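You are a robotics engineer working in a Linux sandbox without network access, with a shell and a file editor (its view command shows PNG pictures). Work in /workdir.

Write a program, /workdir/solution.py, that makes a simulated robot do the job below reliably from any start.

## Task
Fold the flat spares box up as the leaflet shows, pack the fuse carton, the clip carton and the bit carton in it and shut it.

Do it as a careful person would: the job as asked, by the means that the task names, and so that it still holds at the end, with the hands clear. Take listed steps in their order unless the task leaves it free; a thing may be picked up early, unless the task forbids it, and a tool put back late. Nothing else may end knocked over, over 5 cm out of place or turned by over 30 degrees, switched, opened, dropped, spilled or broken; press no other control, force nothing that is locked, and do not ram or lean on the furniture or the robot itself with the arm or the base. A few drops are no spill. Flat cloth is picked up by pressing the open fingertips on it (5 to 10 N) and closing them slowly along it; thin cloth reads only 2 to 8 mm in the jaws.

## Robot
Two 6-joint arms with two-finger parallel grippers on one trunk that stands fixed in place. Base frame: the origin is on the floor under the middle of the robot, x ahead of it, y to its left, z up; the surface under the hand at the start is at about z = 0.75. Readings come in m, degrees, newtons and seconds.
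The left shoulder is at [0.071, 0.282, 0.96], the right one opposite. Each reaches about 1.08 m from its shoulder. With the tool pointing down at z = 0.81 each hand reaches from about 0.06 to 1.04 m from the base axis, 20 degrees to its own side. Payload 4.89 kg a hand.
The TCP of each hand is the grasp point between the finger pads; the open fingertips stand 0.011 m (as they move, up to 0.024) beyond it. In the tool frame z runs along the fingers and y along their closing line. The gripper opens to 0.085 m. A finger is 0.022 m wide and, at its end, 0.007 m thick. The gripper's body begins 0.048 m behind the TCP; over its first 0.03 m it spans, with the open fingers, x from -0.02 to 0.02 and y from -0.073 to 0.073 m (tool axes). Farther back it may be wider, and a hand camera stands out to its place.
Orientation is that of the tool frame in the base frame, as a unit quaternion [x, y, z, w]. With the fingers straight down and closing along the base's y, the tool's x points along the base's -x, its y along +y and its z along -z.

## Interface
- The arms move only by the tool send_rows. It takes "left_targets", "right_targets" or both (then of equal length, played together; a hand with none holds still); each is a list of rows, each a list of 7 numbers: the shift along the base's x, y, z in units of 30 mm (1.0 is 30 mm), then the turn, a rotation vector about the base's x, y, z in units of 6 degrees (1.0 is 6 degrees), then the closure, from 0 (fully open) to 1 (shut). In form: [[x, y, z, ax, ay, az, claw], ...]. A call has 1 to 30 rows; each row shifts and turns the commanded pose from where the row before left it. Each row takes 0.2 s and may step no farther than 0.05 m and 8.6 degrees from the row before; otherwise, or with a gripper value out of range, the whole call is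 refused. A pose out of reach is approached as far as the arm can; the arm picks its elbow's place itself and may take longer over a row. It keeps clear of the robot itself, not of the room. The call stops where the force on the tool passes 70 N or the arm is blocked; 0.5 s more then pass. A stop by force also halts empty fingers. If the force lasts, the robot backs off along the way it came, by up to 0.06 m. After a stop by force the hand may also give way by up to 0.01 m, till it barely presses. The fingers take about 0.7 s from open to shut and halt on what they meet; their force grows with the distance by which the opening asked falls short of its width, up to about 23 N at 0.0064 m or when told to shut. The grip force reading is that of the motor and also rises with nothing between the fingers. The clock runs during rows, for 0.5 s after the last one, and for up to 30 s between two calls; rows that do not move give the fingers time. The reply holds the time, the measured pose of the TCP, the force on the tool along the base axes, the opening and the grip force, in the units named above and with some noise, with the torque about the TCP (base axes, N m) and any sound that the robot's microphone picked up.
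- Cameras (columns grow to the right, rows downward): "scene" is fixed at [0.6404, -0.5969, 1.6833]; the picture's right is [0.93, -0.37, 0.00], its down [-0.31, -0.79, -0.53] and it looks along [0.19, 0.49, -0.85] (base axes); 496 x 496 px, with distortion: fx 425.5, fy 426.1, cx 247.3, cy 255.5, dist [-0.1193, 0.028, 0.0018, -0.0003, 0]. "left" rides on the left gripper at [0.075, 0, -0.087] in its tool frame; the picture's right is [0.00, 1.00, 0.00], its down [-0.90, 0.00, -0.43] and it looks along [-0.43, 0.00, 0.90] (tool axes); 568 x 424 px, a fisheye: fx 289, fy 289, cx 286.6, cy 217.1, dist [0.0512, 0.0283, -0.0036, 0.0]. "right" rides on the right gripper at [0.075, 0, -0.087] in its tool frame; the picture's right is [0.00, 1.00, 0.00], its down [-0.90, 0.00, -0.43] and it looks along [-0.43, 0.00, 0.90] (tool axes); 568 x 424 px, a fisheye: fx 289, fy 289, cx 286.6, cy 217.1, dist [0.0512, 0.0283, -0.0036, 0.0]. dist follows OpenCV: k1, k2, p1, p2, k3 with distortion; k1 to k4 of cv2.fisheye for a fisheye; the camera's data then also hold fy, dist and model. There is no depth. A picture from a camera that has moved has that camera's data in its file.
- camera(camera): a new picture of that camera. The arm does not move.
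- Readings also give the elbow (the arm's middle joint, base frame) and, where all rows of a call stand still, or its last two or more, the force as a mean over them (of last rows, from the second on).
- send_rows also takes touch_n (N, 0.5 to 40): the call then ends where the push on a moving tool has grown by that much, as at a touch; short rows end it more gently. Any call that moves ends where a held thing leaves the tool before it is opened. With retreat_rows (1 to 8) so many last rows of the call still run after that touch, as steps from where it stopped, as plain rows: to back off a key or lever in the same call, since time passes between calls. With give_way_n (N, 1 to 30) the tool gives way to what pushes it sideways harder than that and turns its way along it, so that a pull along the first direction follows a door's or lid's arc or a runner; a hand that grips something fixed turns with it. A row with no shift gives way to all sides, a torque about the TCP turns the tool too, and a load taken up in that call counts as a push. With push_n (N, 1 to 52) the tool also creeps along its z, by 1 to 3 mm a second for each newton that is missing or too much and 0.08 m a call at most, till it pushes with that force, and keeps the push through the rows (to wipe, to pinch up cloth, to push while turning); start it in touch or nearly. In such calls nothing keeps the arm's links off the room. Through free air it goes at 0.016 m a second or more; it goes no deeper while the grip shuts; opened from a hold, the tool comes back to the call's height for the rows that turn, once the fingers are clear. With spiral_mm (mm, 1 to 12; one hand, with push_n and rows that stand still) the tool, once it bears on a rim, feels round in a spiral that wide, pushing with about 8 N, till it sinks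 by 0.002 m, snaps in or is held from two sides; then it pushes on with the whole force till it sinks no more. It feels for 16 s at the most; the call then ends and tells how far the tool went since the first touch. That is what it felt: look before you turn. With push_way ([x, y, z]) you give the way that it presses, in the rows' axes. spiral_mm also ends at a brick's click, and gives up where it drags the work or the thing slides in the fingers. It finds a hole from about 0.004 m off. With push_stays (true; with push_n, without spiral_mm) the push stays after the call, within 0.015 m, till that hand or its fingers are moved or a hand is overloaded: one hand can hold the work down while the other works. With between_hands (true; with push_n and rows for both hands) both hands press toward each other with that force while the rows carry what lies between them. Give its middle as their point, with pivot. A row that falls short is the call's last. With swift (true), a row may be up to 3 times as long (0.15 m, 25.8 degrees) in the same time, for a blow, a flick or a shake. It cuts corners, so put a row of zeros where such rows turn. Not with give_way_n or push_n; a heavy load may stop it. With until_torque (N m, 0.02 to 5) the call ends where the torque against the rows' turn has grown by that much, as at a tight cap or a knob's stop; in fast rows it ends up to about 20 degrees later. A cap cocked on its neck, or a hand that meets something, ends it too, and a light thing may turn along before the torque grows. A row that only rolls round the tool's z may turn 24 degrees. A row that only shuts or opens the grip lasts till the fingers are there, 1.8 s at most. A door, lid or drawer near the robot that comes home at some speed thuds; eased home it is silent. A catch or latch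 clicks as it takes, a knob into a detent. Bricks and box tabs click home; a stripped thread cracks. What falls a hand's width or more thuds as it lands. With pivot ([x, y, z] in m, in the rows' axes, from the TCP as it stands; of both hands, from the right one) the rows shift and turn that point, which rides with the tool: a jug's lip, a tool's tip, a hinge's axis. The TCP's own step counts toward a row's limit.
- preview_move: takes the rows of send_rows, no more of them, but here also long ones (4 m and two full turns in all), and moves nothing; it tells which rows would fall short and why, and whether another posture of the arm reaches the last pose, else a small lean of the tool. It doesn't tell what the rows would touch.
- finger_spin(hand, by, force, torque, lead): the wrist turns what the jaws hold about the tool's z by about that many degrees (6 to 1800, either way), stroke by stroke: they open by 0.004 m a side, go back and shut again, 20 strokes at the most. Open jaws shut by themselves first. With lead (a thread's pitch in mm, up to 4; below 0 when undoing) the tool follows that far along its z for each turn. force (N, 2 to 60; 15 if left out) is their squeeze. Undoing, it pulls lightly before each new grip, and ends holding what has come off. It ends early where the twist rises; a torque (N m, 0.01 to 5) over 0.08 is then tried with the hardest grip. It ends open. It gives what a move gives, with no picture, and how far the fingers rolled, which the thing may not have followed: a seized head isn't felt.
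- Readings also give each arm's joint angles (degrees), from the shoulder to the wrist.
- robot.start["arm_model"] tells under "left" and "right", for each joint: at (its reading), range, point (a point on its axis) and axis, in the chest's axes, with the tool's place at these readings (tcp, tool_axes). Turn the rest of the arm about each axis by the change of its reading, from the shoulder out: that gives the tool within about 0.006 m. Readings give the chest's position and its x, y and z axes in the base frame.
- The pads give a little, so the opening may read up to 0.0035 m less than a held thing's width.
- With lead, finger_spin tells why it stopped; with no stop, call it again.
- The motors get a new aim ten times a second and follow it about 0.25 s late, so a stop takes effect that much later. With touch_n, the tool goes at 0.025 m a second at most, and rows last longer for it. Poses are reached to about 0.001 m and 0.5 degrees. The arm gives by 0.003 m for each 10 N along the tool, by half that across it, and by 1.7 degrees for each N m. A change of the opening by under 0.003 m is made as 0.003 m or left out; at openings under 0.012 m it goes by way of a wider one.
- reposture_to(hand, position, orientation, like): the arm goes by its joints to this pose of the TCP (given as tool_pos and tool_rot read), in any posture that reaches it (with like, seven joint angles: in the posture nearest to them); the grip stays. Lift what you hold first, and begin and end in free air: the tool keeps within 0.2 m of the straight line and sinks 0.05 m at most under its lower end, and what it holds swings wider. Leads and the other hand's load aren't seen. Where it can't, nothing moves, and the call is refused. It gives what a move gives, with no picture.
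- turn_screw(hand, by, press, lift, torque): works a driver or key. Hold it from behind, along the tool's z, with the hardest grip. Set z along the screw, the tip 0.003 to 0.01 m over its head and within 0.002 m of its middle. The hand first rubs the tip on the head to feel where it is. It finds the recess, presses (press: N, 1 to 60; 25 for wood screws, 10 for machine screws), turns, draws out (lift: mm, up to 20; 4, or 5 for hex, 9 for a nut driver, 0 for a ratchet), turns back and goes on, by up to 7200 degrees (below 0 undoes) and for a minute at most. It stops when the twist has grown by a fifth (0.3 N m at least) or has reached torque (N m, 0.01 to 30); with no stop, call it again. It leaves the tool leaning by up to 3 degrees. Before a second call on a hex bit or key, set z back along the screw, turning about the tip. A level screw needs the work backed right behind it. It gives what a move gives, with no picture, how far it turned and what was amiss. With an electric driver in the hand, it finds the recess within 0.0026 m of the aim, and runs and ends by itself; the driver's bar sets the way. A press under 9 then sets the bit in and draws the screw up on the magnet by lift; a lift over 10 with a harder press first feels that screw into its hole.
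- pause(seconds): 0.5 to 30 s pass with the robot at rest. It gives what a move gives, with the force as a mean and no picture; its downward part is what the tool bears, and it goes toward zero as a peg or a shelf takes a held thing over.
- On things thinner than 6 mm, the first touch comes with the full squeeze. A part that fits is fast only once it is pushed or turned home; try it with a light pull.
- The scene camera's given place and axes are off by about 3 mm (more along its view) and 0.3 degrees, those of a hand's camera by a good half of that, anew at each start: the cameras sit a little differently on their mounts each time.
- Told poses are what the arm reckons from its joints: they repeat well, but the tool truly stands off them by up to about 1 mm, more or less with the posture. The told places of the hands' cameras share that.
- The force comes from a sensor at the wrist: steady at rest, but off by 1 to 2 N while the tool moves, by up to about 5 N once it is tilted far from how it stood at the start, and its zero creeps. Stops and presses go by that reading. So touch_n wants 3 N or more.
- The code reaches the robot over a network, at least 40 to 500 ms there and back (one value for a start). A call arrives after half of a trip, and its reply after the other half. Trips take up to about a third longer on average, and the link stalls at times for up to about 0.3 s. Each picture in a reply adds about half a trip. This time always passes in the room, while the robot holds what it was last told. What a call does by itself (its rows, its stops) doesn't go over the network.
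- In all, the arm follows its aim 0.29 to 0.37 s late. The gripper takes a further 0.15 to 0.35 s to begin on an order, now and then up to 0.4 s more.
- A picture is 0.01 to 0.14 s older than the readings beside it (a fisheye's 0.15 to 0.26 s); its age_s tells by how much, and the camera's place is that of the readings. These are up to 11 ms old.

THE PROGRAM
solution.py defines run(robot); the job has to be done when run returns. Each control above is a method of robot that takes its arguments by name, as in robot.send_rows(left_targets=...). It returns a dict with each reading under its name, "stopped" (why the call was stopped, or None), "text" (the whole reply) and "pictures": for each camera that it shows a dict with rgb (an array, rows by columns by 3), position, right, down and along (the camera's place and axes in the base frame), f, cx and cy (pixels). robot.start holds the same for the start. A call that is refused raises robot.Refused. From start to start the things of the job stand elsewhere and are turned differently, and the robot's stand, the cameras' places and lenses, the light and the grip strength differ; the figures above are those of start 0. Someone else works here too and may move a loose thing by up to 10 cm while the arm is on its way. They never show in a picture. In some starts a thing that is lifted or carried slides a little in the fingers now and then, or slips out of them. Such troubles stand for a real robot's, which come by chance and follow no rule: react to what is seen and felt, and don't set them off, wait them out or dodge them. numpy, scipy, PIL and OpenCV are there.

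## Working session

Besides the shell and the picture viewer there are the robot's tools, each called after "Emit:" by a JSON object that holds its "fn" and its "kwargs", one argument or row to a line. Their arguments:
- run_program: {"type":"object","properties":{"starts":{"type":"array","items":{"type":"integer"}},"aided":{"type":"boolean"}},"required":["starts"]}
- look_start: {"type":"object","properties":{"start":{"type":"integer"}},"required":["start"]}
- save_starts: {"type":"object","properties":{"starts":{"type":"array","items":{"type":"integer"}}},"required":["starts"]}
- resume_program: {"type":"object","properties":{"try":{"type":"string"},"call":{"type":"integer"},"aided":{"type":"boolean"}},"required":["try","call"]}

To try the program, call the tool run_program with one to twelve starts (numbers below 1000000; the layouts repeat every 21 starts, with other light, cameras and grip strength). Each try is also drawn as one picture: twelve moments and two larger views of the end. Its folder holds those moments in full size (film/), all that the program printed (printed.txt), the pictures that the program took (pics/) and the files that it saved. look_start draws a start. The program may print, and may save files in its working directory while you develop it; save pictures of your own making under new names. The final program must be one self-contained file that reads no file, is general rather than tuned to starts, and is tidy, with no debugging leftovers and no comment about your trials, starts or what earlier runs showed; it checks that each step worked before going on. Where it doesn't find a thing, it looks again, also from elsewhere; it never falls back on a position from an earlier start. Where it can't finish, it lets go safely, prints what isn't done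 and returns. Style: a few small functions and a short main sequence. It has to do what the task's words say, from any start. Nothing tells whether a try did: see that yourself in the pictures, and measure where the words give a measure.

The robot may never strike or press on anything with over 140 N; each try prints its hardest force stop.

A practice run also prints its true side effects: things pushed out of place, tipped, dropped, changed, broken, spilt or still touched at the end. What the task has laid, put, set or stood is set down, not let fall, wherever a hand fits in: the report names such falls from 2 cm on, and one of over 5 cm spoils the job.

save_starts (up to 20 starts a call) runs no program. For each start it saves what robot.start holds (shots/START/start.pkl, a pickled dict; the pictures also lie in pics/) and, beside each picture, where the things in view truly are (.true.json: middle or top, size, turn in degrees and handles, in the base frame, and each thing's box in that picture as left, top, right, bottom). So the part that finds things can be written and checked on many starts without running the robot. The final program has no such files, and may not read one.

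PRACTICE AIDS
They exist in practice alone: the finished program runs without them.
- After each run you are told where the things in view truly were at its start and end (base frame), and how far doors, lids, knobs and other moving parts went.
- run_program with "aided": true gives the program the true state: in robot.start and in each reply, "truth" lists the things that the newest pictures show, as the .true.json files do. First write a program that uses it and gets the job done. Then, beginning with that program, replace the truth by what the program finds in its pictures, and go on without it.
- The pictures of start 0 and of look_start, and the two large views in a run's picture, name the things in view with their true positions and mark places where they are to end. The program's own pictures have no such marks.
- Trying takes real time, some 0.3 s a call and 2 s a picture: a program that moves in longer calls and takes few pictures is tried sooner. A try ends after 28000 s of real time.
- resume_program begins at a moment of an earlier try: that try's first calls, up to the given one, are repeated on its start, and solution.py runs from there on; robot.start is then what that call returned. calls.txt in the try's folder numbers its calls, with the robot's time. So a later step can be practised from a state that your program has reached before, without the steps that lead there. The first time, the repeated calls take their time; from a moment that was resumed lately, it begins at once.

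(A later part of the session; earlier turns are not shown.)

```bash
cd /workdir; ls; wc -l src/*
```

```text
__pycache__
data.py
drift.py
edit1.py
exp.py
exp1.py
exp_close.py
exp_drift.py
lay.py
mk.py
old
pics
runs
shots
solution.py
src
start0
steps.py
t_cal.py
t_cal2.py
t_cal3.py
t_see.py
undef.py
v
v1.py
   26 src/cam.py
   60 src/dbg.py
   39 src/dev.py
  335 src/fold.py
   26 src/lib0.py
   81 src/lib1.py
   55 src/main.py
   38 src/main0.py
    8 src/rect.py
  167 src/rig.py
  196 src/see.py
   69 src/vis.py
 1100 total
```

```bash
cd /workdir; cat src/rig.py src/see.py
```

```text
import re
from collections import namedtuple
from contextlib import suppress
from itertools import chain

import cv2
import numpy as np
from scipy.spatial.transform import Rotation

# Lengths are in mm and angles in degrees; heights count from the table top.
TABLE = 750.0
HANDS = ("left", "right")
SIDE = {"left": 1, "right": -1}
OTHER = {"left": "right", "right": "left"}
DOWN = Rotation.from_quat([0, 1, 0, 0])
SHOULDER = {"left": np.array([60, 420]), "right": np.array([60, -420])}
REACH = 890
PAD = (11, 7.5)  # half the width and half the thickness of the shut fingertips
HOVER = 110


class Failed(Exception):
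    """A step did not work."""


def way(angle):
    return np.array([np.cos(np.radians(angle)), np.sin(np.radians(angle))])


def turned(xy, angle):
    c, s = way(angle)
    return np.asarray(xy, float) @ np.array([[c, s], [-s, c]])


def wrap(angle):
    return (angle + 180) % 360 - 180


def to_base(frame, points):
    """Points of a frame (x, y, heading) that lies on the table, in the robot's axes."""
    points = np.array(points, float)
    points[..., :2] = turned(points[..., :2], frame[2]) + frame[:2]
    return points


def to_frame(frame, points):
    points = np.array(points, float)
    points[..., :2] = turned(points[..., :2] - frame[:2], -frame[2])
    return points


# A pose is [x, y, z of the middle of the fingertips, lean of the wrist toward x and y, spin, gap].
def attitude(p):
    lean = Rotation.from_rotvec([-p[4], p[3], 0], degrees=True)
    return lean * Rotation.from_euler("z", p[5], degrees=True) * DOWN


def tip_reach(gap):
    """How far the fingertips stand beyond the TCP."""
    return np.sqrt(57.5 ** 2 - (gap / 2 - 5.7) ** 2) - 33


def tcp(p):
    return p[:3] - attitude(p).apply([0, 0, tip_reach(p[6])])


def heel(p):
    """How far the lowest corner of the fingertips lies under their middle."""
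    return np.abs(attitude(p).as_matrix()[2, :2]) @ (PAD[0], PAD[1] + p[6] / 2)


def pose(frame, point, spin=0, lean=(0, 0), gap=0, spot=(0, 0)):
    """The pose that puts a spot of the fingertips (tool x, y) at a point of the frame."""
    p = np.array([*to_base(frame, point), *turned(lean, frame[2]), spin + frame[2], gap], float)
    p[:3] -= attitude(p).apply([*spot, 0])
    return p


def changed(p, z=None, gap=None, by=(0, 0, 0)):
    p = p.copy()
    p[:3] += by
    p[2] = p[2] if z is None else z
    p[6] = p[6] if gap is None else gap
    return p


def reaching(hand, p):
    """The pose, leant toward the shoulder as far as the reach asks, with its lowest edge kept at its height."""
    out = p[:2] - SHOULDER[hand]
    lean = np.clip((np.linalg.norm(out) - REACH) / 4.5, 0, 15)
    p = np.array([*p[:3], *(-lean * out / np.linalg.norm(out)), *p[5:]])
    return changed(p, by=(0, 0, heel(p)))


def backed(p, distance):
    return changed(p, by=attitude(p).apply([0, 0, -distance]))


class Rig:
    """Both arms, led through lists of poses."""

    def __init__(self, robot):
        self.robot = robot
        self.reply = robot.start
        self.aim = {h: np.array([0, 0, 0, 0, 0, 0, self.gap(h)]) for h in HANDS}
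        self.aim = {h: self.at(h) for h in HANDS}

    def gap(self, hand):
        return 1000 * self.reply[hand + "_finger_gap"]

    def force(self, hand):
        return np.array(self.reply[hand + "_ft_force"])

    def at(self, hand):
        """The measured pose, with the opening that was asked."""
        spin, gap = self.aim[hand][5:]
        turn = Rotation.from_quat(self.reply[hand + "_tool_rot"])
        along = turn.apply([0, 0, 1])
        tip = 1000 * np.array(self.reply[hand + "_tool_pos"]) + along * tip_reach(gap) - [0, 0, TABLE]
        lean = -along[:2] / (np.hypot(*along[:2]) + 1e-9) * np.degrees(np.arccos(np.clip(-along[2], -1, 1)))
        p = np.array([*tip, *lean, spin, gap])
        p[5] += (attitude(p).inv() * turn).as_rotvec(degrees=True) @ [0, 0, -1]
        return p

    def go(self, hand, *poses, **how):
        return self.move({hand: poses}, **how)

    def move(self, paths, step=40, wait=0, touch=None):
        """Lead the hands through their poses together, `step` mm a row; tells whether a touch ended it."""
        paths = {h: np.atleast_2d(p) for h, p in paths.items()}
        self.aim.update({h: self.at(h) for h in paths if self.aim[h][2] > 85})
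        track = {h: [self.aim[h]] for h in paths}
        for i in range(max(map(len, paths.values()))):
            legs = {h: (track[h][-1], p[min(i, len(p) - 1)]) for h, p in paths.items()}
            n = max(max(np.linalg.norm(tcp(b) - tcp(a)) / step, (np.hypot(*(b - a)[3:5]) + abs(b - a)[5]) / 8, 1)
                    for a, b in legs.values())
            for h, (a, b) in legs.items():
                track[h] += list(np.linspace(a, b, int(np.ceil(n - 1e-6)) + 1)[1:])
        track = {h: t + t[-1:] * wait for h, t in track.items()}
        extra = {"touch_n": touch} if touch else {}
        for i in range(0, max(map(len, track.values())) - 1, 30):
            part = {h: t[i:i + 31] for h, t in track.items()}
            rows = {h + "_targets": list(map(self.row, t, t[1:])) for h, t in part.items()}
            self.reply = self.robot.send_rows(**rows, **extra)
            self.aim.update({h: t[-1] for h, t in part.items()})
            stop = self.reply["stopped"]
            if stop or "out of reach" in self.reply["text"]:
                asked = dict(self.aim)
                self.aim.update({h: self.at(h) for h in (HANDS if stop else part)})
                if stop and "left the tool" in stop:
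                    row = i + int(re.search(r"row (\d+)", stop)[1])
                    return self.move({h: track[h][row:] if h in track else asked[h] for h in HANDS}, step, 0, touch)
                if stop and "as much as was asked" in stop:
                    return True
                raise Failed(stop or "a pose is out of reach")
        return False

    @staticmethod
    def row(a, b):
        turn = (attitude(b) * attitude(a).inv()).as_rotvec(degrees=True)
        return [float(v) for v in (*(tcp(b) - tcp(a)) / 30, *turn / 6, np.clip(1 - b[6] / 85, 0, 1))]

    def pause(self, seconds):
        self.reply = self.robot.pause(seconds=seconds)

    def picture(self, camera):
        return self.robot.camera(camera=camera)["pictures"][camera]


# ---------------------------------------------------------------- the things, in their own frames
def outline(half, top, spacing=10):
    """Rows of x, y, outward normal and height along an outline, given for y > 0, and along its mirror image."""
    rows = []
    for a, b in zip(np.array(half, float), np.array(half[1:], float)):
        length = np.linalg.norm(b - a)
        n = round(length / spacing)
        rows += [(*(a + (b - a) * (i + 0.5) / n), *turned((b - a) / length, 90), top) for i in range(n)]
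    return np.vstack([rows, np.array(rows) * [1, -1, 1, -1, 1]])


def block(length, width, top, spacing=10):
    return outline(np.array([(-1, 0), (-1, 1), (1, 1), (1, 0)]) * (length / 2, width / 2), top, spacing)


# The box's frame lies in the middle of its bottom. Its x points to the lid till the tray stands, then away from it.
MID = 1.4  # half the card's thickness
BLANK = outline([(-190, 0), (-190, 31), (-192.3, 33), (-192.3, 64), (-190, 66), (-190, 81.5), (-143.5, 84.5),
                 (-144, 124), (-123, 134), (-83, 135), (83, 135.5), (120, 133.8), (139.5, 124.5), (140, 90),
                 (151, 100.5), (164, 110.3), (178, 118.6), (189, 123.3), (277, 123.5), (292, 84), (300, 77.7),
                 (339.5, 65.8), (339.5, 0)], 2 * MID)
SPINE = BLANK[(BLANK[:, 0] < -160) | (BLANK[:, 0] > 185)]  # what stays flat while the sides and ears are folded
MIDDLE = np.array([75.0, 0])
TRAY = np.vstack([outline([(-83, 88), (88.7, 88), (88.7, 0)], 51, 6), outline([(80.5, 80), (80.5, 0)], 51, 4)])
SHUT = block(176, 176, 52)
BOARD = 9
CARTONS = {"clip": (75, 46, 21), "fuse": (60, 44, 20), "bit": (70, 40, 19)}
SLOTS = {"clip": (-42, 0), "fuse": (20, -38), "bit": (20, 36)}


# ---------------------------------------------------------------- seeing
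CORNER, EXTENT = np.array([200, -650]), (900, 1200)  # the part of the table's plane that is mapped, 1 mm a pixel


class View:
    """A hand camera's picture laid out on the table's plane, as tints that shadows leave alone."""

    def __init__(self, picture):
        self.eye = 1000 * np.array(picture["position"]) - [0, 0, TABLE]
        x, y = np.indices(EXTENT) + CORNER[:, None, None]
        rays = (np.dstack([x, y, 0 * x]) - self.eye) @ np.array([picture[k] for k in ("right", "down", "along")]).T
        off = np.hypot(rays[..., 0], rays[..., 1]) + 1e-9
        angle = np.arctan2(off, rays[..., 2])
        bend = angle * np.polyval([*picture["dist"][::-1], 1], angle ** 2) / off
        u, v = picture["f"] * bend * rays[..., 0], picture["fy"] * bend * rays[..., 1]
        rgb = cv2.GaussianBlur(np.float32(picture["rgb"]), (0, 0), 0.7)
        rgb = cv2.remap(rgb, np.float32(u + picture["cx"]), np.float32(v + picture["cy"]), cv2.INTER_LINEAR,
                        borderValue=(np.nan,) * 3)
        rgb[(v > 170) | (v > 38) & (np.abs(u) > 85)] = np.nan  # the open fingers
        r, g, b = np.moveaxis(np.log(rgb + 4), 2, 0)
        wood = (g > np.nanpercentile(g, 75) - 0.4) & (np.hypot(u, v) < 220)
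        self.warm = r - b - np.median((r - b)[wood])
        self.red = r - g - np.median((r - g)[wood]) - self.warm / 3
        self.card = np.maximum(np.minimum(self.warm, 0.35) - 3 * np.maximum(self.red - 0.06, 0), -0.3)
        self.painted = np.minimum(3 * np.abs(self.red) - np.minimum(self.warm, 0.3), 1.2)

    def sample(self, tint, xy, z):
        """The tint where points that stand z over the table are seen."""
        flat = self.eye[:2] + (xy - self.eye[:2]) * (self.eye[2] / (self.eye[2] - z))[..., None] - CORNER
        return cv2.remap(getattr(self, tint), np.float32(flat[..., ::-1]), None, cv2.INTER_LINEAR, borderValue=np.nan)


def contrast(view, tint, shape, frames, depth, foot=0):
    """For each frame, by how much the tint drops across each point of the silhouette of a shape that stands there."""
    heading = np.exp(1j * np.radians(frames[:, 2:]))
    xy, out = ((shape[:, i] + 1j * shape[:, i + 1]) * heading for i in (0, 2))
    xy, out = np.dstack([xy.real, xy.imag]) + frames[:, None, :2], np.dstack([out.real, out.imag])
    z = foot + shape[:, 4] * (np.sum((view.eye[:2] - xy) * out, axis=2) < 0)
    return view.sample(tint, xy - depth * out, z) - view.sample(tint, xy + depth * out, z)


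def shown(view, tint, shape, frame, foot=0):
    """The share of a shape's outline that shows in the frame, of what the view takes in."""
    drops = contrast(view, tint, shape, frame[None], 3, foot)
    return np.sum(drops > 0.04) / max(np.sum(np.isfinite(drops)), len(shape) / 2)


def match(views, tint, shape, guess, reach, turn, foot=0):
    """The frame within reach and turn of the guess in which the shape's outline fits best, from coarse to fine."""
    def score(frames):
        drops = np.hstack([contrast(v, tint, centred, frames, max(step[0], 1.2), foot) for v in views])
        return np.nansum(drops / np.sqrt(np.abs(drops) + 0.03), axis=1)

    middle = shape[:, :2].mean(0)
    centred = shape - [*middle, 0, 0, 0]
    size = np.linalg.norm(centred[:, :2], axis=1).max()
    step = np.array([1, 1, np.degrees(1 / size)]) * min(size / 15, reach / 3)
    best, counts = np.array([[*to_base(guess, middle), guess[2]]]), np.ceil((reach, reach, turn) / step)
    while step[0] > 0.1:
        grid = np.stack(np.meshgrid(*[np.arange(-n, n + 1) for n in counts]), -1).reshape(-1, 3) * step
        frames = np.unique((best[:, None] + grid).reshape(-1, 3).round(3), axis=0)
        scores = np.hstack([score(frames[i:i + 4000]) for i in range(0, len(frames), 4000)])
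        best = frames[np.argsort(-scores)[:12 if step[0] > 2 else 1]]
        step, counts = step / 2, (2, 2, 2)
    return np.array([*to_base(best[0], -middle), best[0, 2]])


def look(rig, x, y, height=270, apart=140):
    """Raise both open hands on either side of a spot and see through their cameras."""
    x, y = np.clip((x, y), (450, -260), (760, 260))
    poses = {h: pose(np.zeros(3), (x, y + SIDE[h] * apart, height), -90 * SIDE[h], gap=85) for h in HANDS}
    rig.move({h: [changed(rig.aim[h], z=max(rig.aim[h][2], HOVER)), reaching(h, p)] for h, p in poses.items()}, wait=3)
    return [View(rig.picture(h)) for h in HANDS]


def surveys(rig):
    """Views of the whole workplace from high up, from one spot after another."""
    for x, y in ((720, 10), (640, 140), (760, -120)):
        yield look(rig, x, y, 410, 200)


def stand_by(rig, hand):
    """Take a hand out of the other one's way."""
    rig.go(hand, pose(np.zeros(3), (620, 400 * SIDE[hand], 270), -90 * SIDE[hand], gap=85))


def table_edge(views):
    """The x at which the red floor gives way to the table."""
    votes = sum(np.sum((v.red[:-8] > 0.17) & (np.abs(v.red[8:]) < 0.08) & (v.warm[8:] < 0.08), axis=1) for v in views)
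    return CORNER[0] + 4 + np.argmax(np.convolve(votes, np.ones(9), "same"))


def spot_carton(views, name, edge):
    """The frame of the carton, found by its colour on the table, or None."""
    found = []
    for view in views:
        red, warm = view.red, view.warm
        colour = {"fuse": (red > 0.15) & (warm > -0.15), "clip": red < np.minimum(0.3 * warm, -0.15),
                  "bit": (warm < -0.65) & (red > 0.3 * warm)}[name]
        colour[:edge + 15 - CORNER[0]] = colour[:, :-300 - CORNER[1]] = colour[:, 490 - CORNER[1]:] = False
        density = cv2.GaussianBlur(np.float32(colour), (0, 0), 22)
        spot = np.unravel_index(np.argmax(density), EXTENT) + CORNER
        spot = spot + (view.eye[:2] - spot) * 20 / view.eye[2]
        if density.max() > 0.1:
            found.append(fit_carton(view, name, np.array([*spot, -100]), 25, 90))
    share, frame = max(found, key=lambda f: f[0], default=(0, None))
    return frame if share > 0.8 else None


def fit_carton(view, name, guess, reach, turn):
    """The share of the carton's outline that shows and its frame, on the board or on the table."""
    shape = block(*CARTONS[name], 5)
    frame = match([view], "painted", shape, guess, reach, turn, BOARD / 2)
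    return shown(view, "painted", shape, frame, BOARD / 2), frame


def find_carton(rig, name, edge, views=()):
    for views in chain([views], surveys(rig)):
        if (frame := spot_carton(views, name, edge)) is not None:
            return frame
    raise Failed(f"the {name} carton is not to be seen")


class Box:
    """Where the box lies, the outline by which it is known at this stage, and the spot from above which it is seen."""

    def __init__(self):
        self.shape, self.focus = BLANK, MIDDLE
        self.frame = self.edge = self.views = self.fits = None

    def locate(self, rig):
        """Find the box from above, where the errors of the two cameras offset each other."""
        others = surveys(rig)
        for _ in range(5):
            spot = to_base(self.frame, self.focus)
            views = look(rig, *spot)
            rough = match(views, "card", self.shape, self.frame, 110, 35)
            self.views = dict(zip(HANDS, views))
            self.fits = {h: match([v], "card", self.shape, rough, 9, 1.5) for h, v in self.views.items()}
            if min(self.shows(h, self.shape) for h in HANDS) > 0.45:
                self.frame = np.mean(list(self.fits.values()), axis=0)
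                if np.linalg.norm(to_base(self.frame, self.focus) - spot) < 50:
                    return
            elif views := next(others, None):
                self.frame = match(views, "card", self.shape, self.frame, 250, 180)
        raise Failed("the box is not to be seen")

    def shows(self, hand, shape):
        return shown(self.views[hand], "card", shape, self.fits[hand])

    def holds(self, name):
        """Whether both cameras see the carton lie on the tray's bottom, about where it belongs."""
        places = []
        for hand, tray in self.fits.items():
            share, frame = fit_carton(self.views[hand], name, slot(tray, name), 12, 12)
            places.append(to_frame(tray, frame[:2]) if share > 0.6 else (np.nan, np.nan))
        return np.abs(np.array(places) - SLOTS[name]).max() < 14 and np.ptp(places, axis=0).max() < 9

    def lies_at(self, goal, along, turn):
        return abs(self.frame[0] - goal[0]) < along and abs(self.frame[1] - goal[1]) < 30 and abs(self.frame[2] - goal[2]) < turn


def slot(tray, name):
    return np.array([*to_base(tray, SLOTS[name]), tray[2] - 90])
```

```bash
cd /workdir; cat src/fold.py
```

```text
# ---------------------------------------------------------------- laying the blank out
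def cage(frame, corner, front_hand, z=-2, slack=0):
    """Shut fingers in one front corner of the blank (1 left, -1 right) and in the notch across from it."""
    points = {front_hand: (-151.5 - slack, corner * (95.5 + slack), z),
              OTHER[front_hand]: (148 + 0.6 * slack, -corner * (115 + 1.4 * slack), z)}
    return {h: reaching(h, pose(frame, p, 90 * SIDE[front_hand])) for h, p in points.items()}


def slide_path(start, goal, cartons):
    """Frames from start to goal along the gentlest bow that keeps the blank off the cartons and their board."""
    t = np.linspace(0, 1, 31)[:, None]
    headings = start[2] + t * (goal[2] - start[2])
    middles = (1 - t) * to_base(start, MIDDLE) + t * to_base(goal, MIDDLE)

    def bowed(bow):
        bent = middles - [0, bow] * np.minimum(np.minimum(4 * t, 2 - 2 * t), 1)
        return np.array([[*(m - turned(MIDDLE, h[0])), h[0]] for m, h in zip(bent, headings)])

    def room(path):
        return min(np.linalg.norm(to_base(f, BLANK[:, :2]) - c[:2], axis=1).min() for f in path[3:] for c in cartons)

    return max(map(bowed, range(0, 61, 10)), key=lambda path: min(room(path), 80))


def slide_blank(rig, frame, goal, edge, cartons):
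    """Cage the blank between the fingers and slide it to the goal, or half way round if it is out of reach."""
    front_hand = "right" if frame[2] > 0 else "left"
    corner = SIDE[front_hand]
    if frame[2] < -95:
        corner, middle = -corner, (edge + 170, to_base(frame, MIDDLE)[1] - 30)
        goal = np.array([*(middle - turned(MIDDLE, -75)), -75])
    held = lambda f, z=-2, slack=0: cage(f, corner, front_hand, z, slack)
    path = [held(f) for f in slide_path(frame, goal, cartons)]
    for hand in HANDS:
        if path[0][hand][0] < edge + 15:
            for p in path:
                p[hand][2] += 3 * (edge - 25 < p[hand][0] < edge)
    first = {h: changed(p, z=path[0][h][2]) for h, p in held(frame, slack=7).items()}
    rig.move(held(frame, 90, 7))
    rig.move(held(frame, 7, 7), step=30)
    rig.move({h: [first[h], first[h], path[0][h]] for h in HANDS}, step=1.5)
    rig.move({h: [p[h] for p in path] for h in HANDS})
    rig.move(held(goal, 0, 4), step=3)
    rig.move(held(goal, 90, 4))
    return goal


def lay_out(rig, box):
    """Bring the blank to the table's edge, so that its front overhangs and can be lifted from below."""
    views = next(surveys(rig))
    box.edge = table_edge(views)
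    box.frame = match(views, "card", BLANK, np.array([box.edge + 100, -100, 0]), 250, 180)
    cartons = [find_carton(rig, name, box.edge, views) for name in CARTONS]
    goal = np.array([box.edge + 22, min(-80, min(c[1] for c in cartons) - 215), 0])
    for _ in range(4):
        box.locate(rig)
        box.frame[2] = wrap(box.frame[2])
        if box.lies_at(goal + [3, 0, 0], 14, 4):
            box.shape = SPINE
            return
        box.frame = slide_blank(rig, box.frame, goal, box.edge, cartons)
    raise Failed("the blank does not lie at the table's edge")


# ---------------------------------------------------------------- folding
Panel = namedtuple("Panel", "hand hinge out width arm top hold")
BOTTOM_HOLD = {"left": ((10, 25), (0, 22)), "right": ((25, -25), (10, -20))}  # where each hand presses, and its lean
PANELS = {
    "left side": Panel("left", (-62, 86.5), 90, 49, 35, 170, BOTTOM_HOLD["right"]),
    "right side": Panel("right", (-62, -86.5), -90, 49, 35, 170, BOTTOM_HOLD["left"]),
    "first wing": Panel("left", (-255, 82), 90, 41, 30, 170, ((-205, -15), (0, -20))),
    "flap": Panel("left", (-298.8, 35), 180, 41, 30, 115, ((-205, -15), (0, -20))),
    "second wing": Panel("right", (-255, -82), -90, 41, 30, 170, ((-205, 15), (0, 20))),
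}


def hold_down(rig, hand, frame, point, lean):
    """Press the card on the table with the shut fingers."""
    p = pose(frame, (*point, 0), -90 * SIDE[hand], lean)
    rig.go(hand, changed(p, z=HOVER), changed(p, z=heel(p) + 8))
    rig.go(hand, changed(p, z=heel(p) - 7), step=2)
    if rig.force(hand)[2] < 10:
        raise Failed("the card is not held down")


def crease(rig, frame, panel):
    """Fold a panel that overhangs the table up from below, past where it is to stay, and let it spring back."""
    hand, hinge, out, _, arm, top, _ = panel
    spin = (out + 45 * SIDE[hand]) % 180 - 90 - 45 * SIDE[hand]

    def at(angle):
        c, s = way(angle)
        p = pose(frame, (*(hinge + way(out) * (arm * c + MID * s)), MID + arm * s - MID * c), spin,
                 way(out) * np.interp(angle, [110, 170], [45, 15]))
        up = attitude(p).apply([0, PAD[1], 0])
        return changed(p, by=-up * np.sign(up[2]))

    under = changed(at(0), by=(0, 0, -24))
    outside = changed(under, by=(*way(out + frame[2]) * 28, 8))
    rest = int(0.4 * top)
    rig.go(hand, changed(outside, z=HOVER), outside, outside, under)
    rig.go(hand, *map(at, [*range(-10, top, 10), top]), step=8)
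    rig.pause(5.5)
    rig.go(hand, *map(at, [*range(top - 15, rest, -15), rest]), changed(at(rest), z=HOVER))


def fold_panel(rig, box, name):
    panel = PANELS[name]
    hold_down(rig, OTHER[panel.hand], box.frame, *panel.hold)
    crease(rig, box.frame, panel)
    box.focus = (panel.hold[0][0], 0)
    box.locate(rig)
    rim = [(*(panel.hinge + turned((panel.width, s), panel.out)), *way(panel.out), 2 * MID) for s in range(-20, 21, 4)]
    if box.shows(panel.hand, np.array(rim)) > 0.5:
        raise Failed(f"the {name} still lies flat")


def sweep_ear(rig, hand, frame, end, top):
    """Sweep an ear (end 1 at the back, -1 at the front) round into the tray."""
    def at(angle, z=20):
        c, s = way(angle)
        off = MID + PAD[1] * abs(s) + PAD[0] * abs(c)
        return pose(frame, (end * (83.2 + 40 * c + off * s), SIDE[hand] * (87 + off * c - 40 * s), z), -90 * SIDE[hand])

    rig.go(hand, at(-45, HOVER), at(-45))
    rig.go(hand, *map(at, range(-30, top + 1, 10)), step=10)
    rig.pause(3)
    rig.go(hand, *map(at, range(top - 20, 55, -15)), at(55), at(55, HOVER))


def seat_ear(rig, hand, frame, end):
    """Press an ear down, which shows that it is in and draws its side upright."""
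    top = pose(frame, (83 * end, 58 * SIDE[hand], 60), -90 * SIDE[hand])
    rig.go(hand, changed(top, z=80), top, wait=2)
    free = rig.force(hand)
    rig.go(hand, changed(top, z=45.5), step=3, wait=2)
    borne = np.linalg.norm(rig.force(hand) - free)
    rig.go(hand, changed(top, z=HOVER))
    if borne < 1.5:
        raise Failed("an ear has not stayed in")


def fold_ears(rig, box, hand):
    hold_down(rig, OTHER[hand], box.frame, *BOTTOM_HOLD[OTHER[hand]])
    for end, top in ((1, 160), (-1, 150)):
        sweep_ear(rig, hand, box.frame, end, top)
        seat_ear(rig, hand, box.frame, end)
    box.locate(rig)


def feel_front(rig, frame):
    """The frame, set right along its x by feeling for the front end of the left side."""
    def at(x, z=30):
        return pose(frame, (x - 84.6 - PAD[1], 78, z), -90)

    rig.go("left", at(-12, HOVER), at(-12), wait=2)
    free = rig.force("left")[0]
    for x in np.arange(-6, 11, 1.5):
        rig.go("left", at(x), wait=2)
        if rig.force("left")[0] < free - 3:
            felt = to_frame(frame, rig.at("left")[:2])[0] + 84.6 + PAD[1]
            rig.go("left", at(-12), at(-12, HOVER))
            return np.array([*to_base(frame, (felt, 0)), frame[2]])
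    raise Failed("the left side is not where it was seen")


def roll_front(rig, frame):
    """Raise the front wall with the open left hand and roll the inner wall over the ears."""
    def at(wall, inner):
        lean = np.interp(inner, [35, 100, 140, 155], [35, 22, 22, 0])
        arm = np.interp(inner, [55, 80, 115, 145], [36, 29, 31, 44])
        c, s = way(inner or wall)
        top = way(np.interp(inner, [0, 30, 110], [0, 17, 97]))
        if inner:
            x, z = -85.6 + 6.9 * top[1] + arm * s - MID * c, 50.4 + 6.9 * top[0] + arm * c + MID * s
        else:
            x, z = -85.6 - 92 * c - MID * s, MID + 92 * s - MID * c
        gap = 46 if inner <= 90 else min(46, (x + 88.5) / way(lean)[0])
        edge = gap / 2 + np.interp(inner + lean, [80, 100], [PAD[1], 0])
        return pose(frame, (x, 35, z), -90, (-lean, 0), gap, (0, edge))

    under = changed(at(0, 0), by=(-8, 0, -38))
    outside = changed(under, by=(-28, 0, 20))
    rig.go("left", changed(outside, z=HOVER), outside, outside, under)
    rig.go("left", *[at(a, 0) for a in range(-15, 91, 5)], *[at(90, a) for a in range(5, 116, 5)], wait=1)
    rig.go("left", *[at(90, a) for a in range(120, 156, 5)], step=2.5, wait=2)


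def lock_front(rig, frame):
    """Pinch the inner wall home, low down, then press its top till the tabs click."""
    for gap, z in ((28, 9), (24, 9), (19, 11), (14, 13), (10, 14), (0, 15)):
        rig.go("left", pose(frame, (-87.5 + max(gap, 10) / 2, 35, z), -90, gap=gap), step=3, wait=3)
    pinched = rig.gap("left")
    rig.go("left", changed(rig.aim["left"], gap=30), wait=5)
    top = pose(frame, (-82, 35, 70), -90)
    rig.go("left", changed(rig.aim["left"], z=70), top, wait=3)
    rig.go("left", changed(top, z=54))
    rig.go("left", changed(top, z=46), step=2, wait=3)
    clicked = "click" in rig.reply["text"]
    rig.go("left", changed(top, z=HOVER))
    if pinched > 12 or not clicked:
        raise Failed("the front wall has not locked")


def fold_front(rig, box):
    hold_down(rig, "right", box.frame, *BOTTOM_HOLD["right"])
    frame = feel_front(rig, box.frame)
    roll_front(rig, frame)
    lock_front(rig, frame)
    box.frame, box.shape, box.focus = box.frame + [0, 0, 180], TRAY, (0, 0)
    box.locate(rig)


# ---------------------------------------------------------------- moving the tray
def take_wall(rig, grip, thickness):
    """Take the tray by a wall with the right hand."""
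    opened = changed(grip, gap=thickness + 21)
    above = backed(opened, 50)
    rig.go("right", changed(above, z=HOVER), above)
    if rig.go("right", opened, touch=10):
        raise Failed("the fingers have missed the tray's wall")
    rig.go("right", grip, wait=4)
    if abs(rig.gap("right") - thickness) > 2.5:
        raise Failed("the tray's wall is not in the fingers")


def leave_wall(rig):
    opened = changed(rig.at("right"), gap=rig.gap("right") + 18)
    rig.go("right", opened, wait=4)
    rig.go("right", backed(opened, 70))


def drag_tray(rig, box, goal):
    """Drag the tray to the goal by a side wall, turning it mostly before it goes farther onto the table."""
    def grip(t, z=23.5):
        return pose(box.frame + (goal - box.frame) * (t ** 2.3, t, t), (-50, -86.5, z))

    stand_by(rig, "left")
    take_wall(rig, grip(0, 22), 3)
    rig.go("right", *map(grip, np.linspace(0, 1, 2 + int(abs(goal - box.frame)[2] / 5))), step=20)
    leave_wall(rig)
    box.frame, box.focus = goal, (0, 0)
    box.locate(rig)
    if not box.lies_at(goal, 12, 6):
        raise Failed("the tray has not come along")


def turn_round(rig, box):
    """Turn the tray so that its lid overhangs the table's edge."""
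    drag_tray(rig, box, np.array([box.edge + 225, box.frame[1], 0]))


def draw_near(rig, box):
    drag_tray(rig, box, np.array([max(box.edge + 92, 680), -75, -10]))


# ---------------------------------------------------------------- packing and shutting
def hover_over(rig, name, carton):
    """Bring the left hand over the carton till its camera sees it where the hand expects it."""
    for _ in range(3):
        carton[2] = (carton[2] + 190) % 180 - 190
        rig.go("left", reaching("left", pose(carton, (0, 0, HOVER), gap=85)), wait=3)
        share, seen = fit_carton(View(rig.picture("left")), name, carton, 25, 25)
        if share < 0.8:
            break
        if np.abs(seen - carton).max() < 10:
            return seen
        carton = seen
    raise Failed(f"the {name} carton is not where it was seen")


def put_carton(rig, name, carton, tray):
    """Take a carton across its width with the left hand and set it down in the tray."""
    width = CARTONS[name][1]
    grip = reaching("left", pose(carton, (0, 0, BOARD + 3), gap=width + 18))
    rig.go("left", changed(grip, z=65), wait=2)
    if rig.go("left", grip, touch=8):
        return
    rig.go("left", changed(grip, gap=width - 8), wait=5)
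    lifted, above = changed(rig.aim["left"], z=70), pose(slot(tray, name), (0, 0, 70), gap=width - 8)
    for path in ([lifted], [above, above, changed(above, z=35)]):
        rig.go("left", *path, step=25)
        if abs(rig.gap("left") - width) > 4:
            raise Failed(f"the {name} carton is not in the fingers")
    rig.go("left", changed(above, z=0), step=3, touch=4)
    if abs(rig.gap("left") - width) > 4:
        raise Failed(f"the {name} carton has slipped out")
    rig.go("left", changed(rig.aim["left"], gap=width + 10), wait=4)


def pack(rig, box, name):
    carton = find_carton(rig, name, box.edge)
    stand_by(rig, "right")
    put_carton(rig, name, hover_over(rig, name, carton), box.frame)
    box.locate(rig)
    if not box.holds(name):
        raise Failed(f"the {name} carton does not lie in the tray")


def swing_lid(rig, tray):
    """The left hand swings the lid over; the right holds the tray, then bends the flap in behind the front wall."""
    def lid(angle):
        c, s = way(angle)
        arm = np.interp(angle, [0, 30, 60, 110, 135, 180], [156, 148, 148, 65, 65, 61])
        arm, z = (arm + 49, MID) if angle <= 90 else (arm, 50.4)
        lean = np.interp(angle, [0, 40, 110, 170], [30, 45, 45, 0])
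        return pose(tray, (-86.6 - arm * c - MID * s, 15, z + arm * s - MID * c), 0, (-lean, 0), 0, (-PAD[0], 0))

    def flap(x, z=57):
        return pose(tray, (x + PAD[0], -20, z), 180, (np.interp(x, [76, 98], [15, 5]), 0))

    take_wall(rig, pose(tray, (82.5, -46, 28), 90, (0, -40)), 10)
    rig.go("right", changed(rig.aim["right"], z=25), step=2)
    under = changed(lid(0), by=(0, 0, -16))
    outside = changed(under, by=(-35, 0, 5))
    rig.go("left", changed(outside, z=130), outside, outside, under)
    rig.go("left", *map(lid, range(0, 146, 5)), step=10, wait=2)
    leave_wall(rig)
    rig.go("right", pose(tray, (150, -100, 90), 90, (0, -40)), flap(140, 75), flap(125))
    rig.go("left", *map(lid, [150, 155, 160, 165]), step=5, wait=2)
    rig.go("right", flap(105), flap(77), step=3, wait=2)
    rig.go("left", lid(168), lid(171), lid(174), step=2, wait=2)
    rig.go("right", flap(100, 59), flap(120, HOVER), step=10)
    rig.go("left", lid(178), lid(181.5), step=2, wait=5)
    rig.go("left", changed(lid(180), z=HOVER), step=10)


def shut_lid(rig, box):
    swing_lid(rig, box.frame)
    box.locate(rig)
    for view in box.views.values():
        if shown(view, "card", SHUT, match([view], "card", SHUT, box.frame, 15, 3)) < 0.7:
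            raise Failed("the lid has not stayed shut")
```

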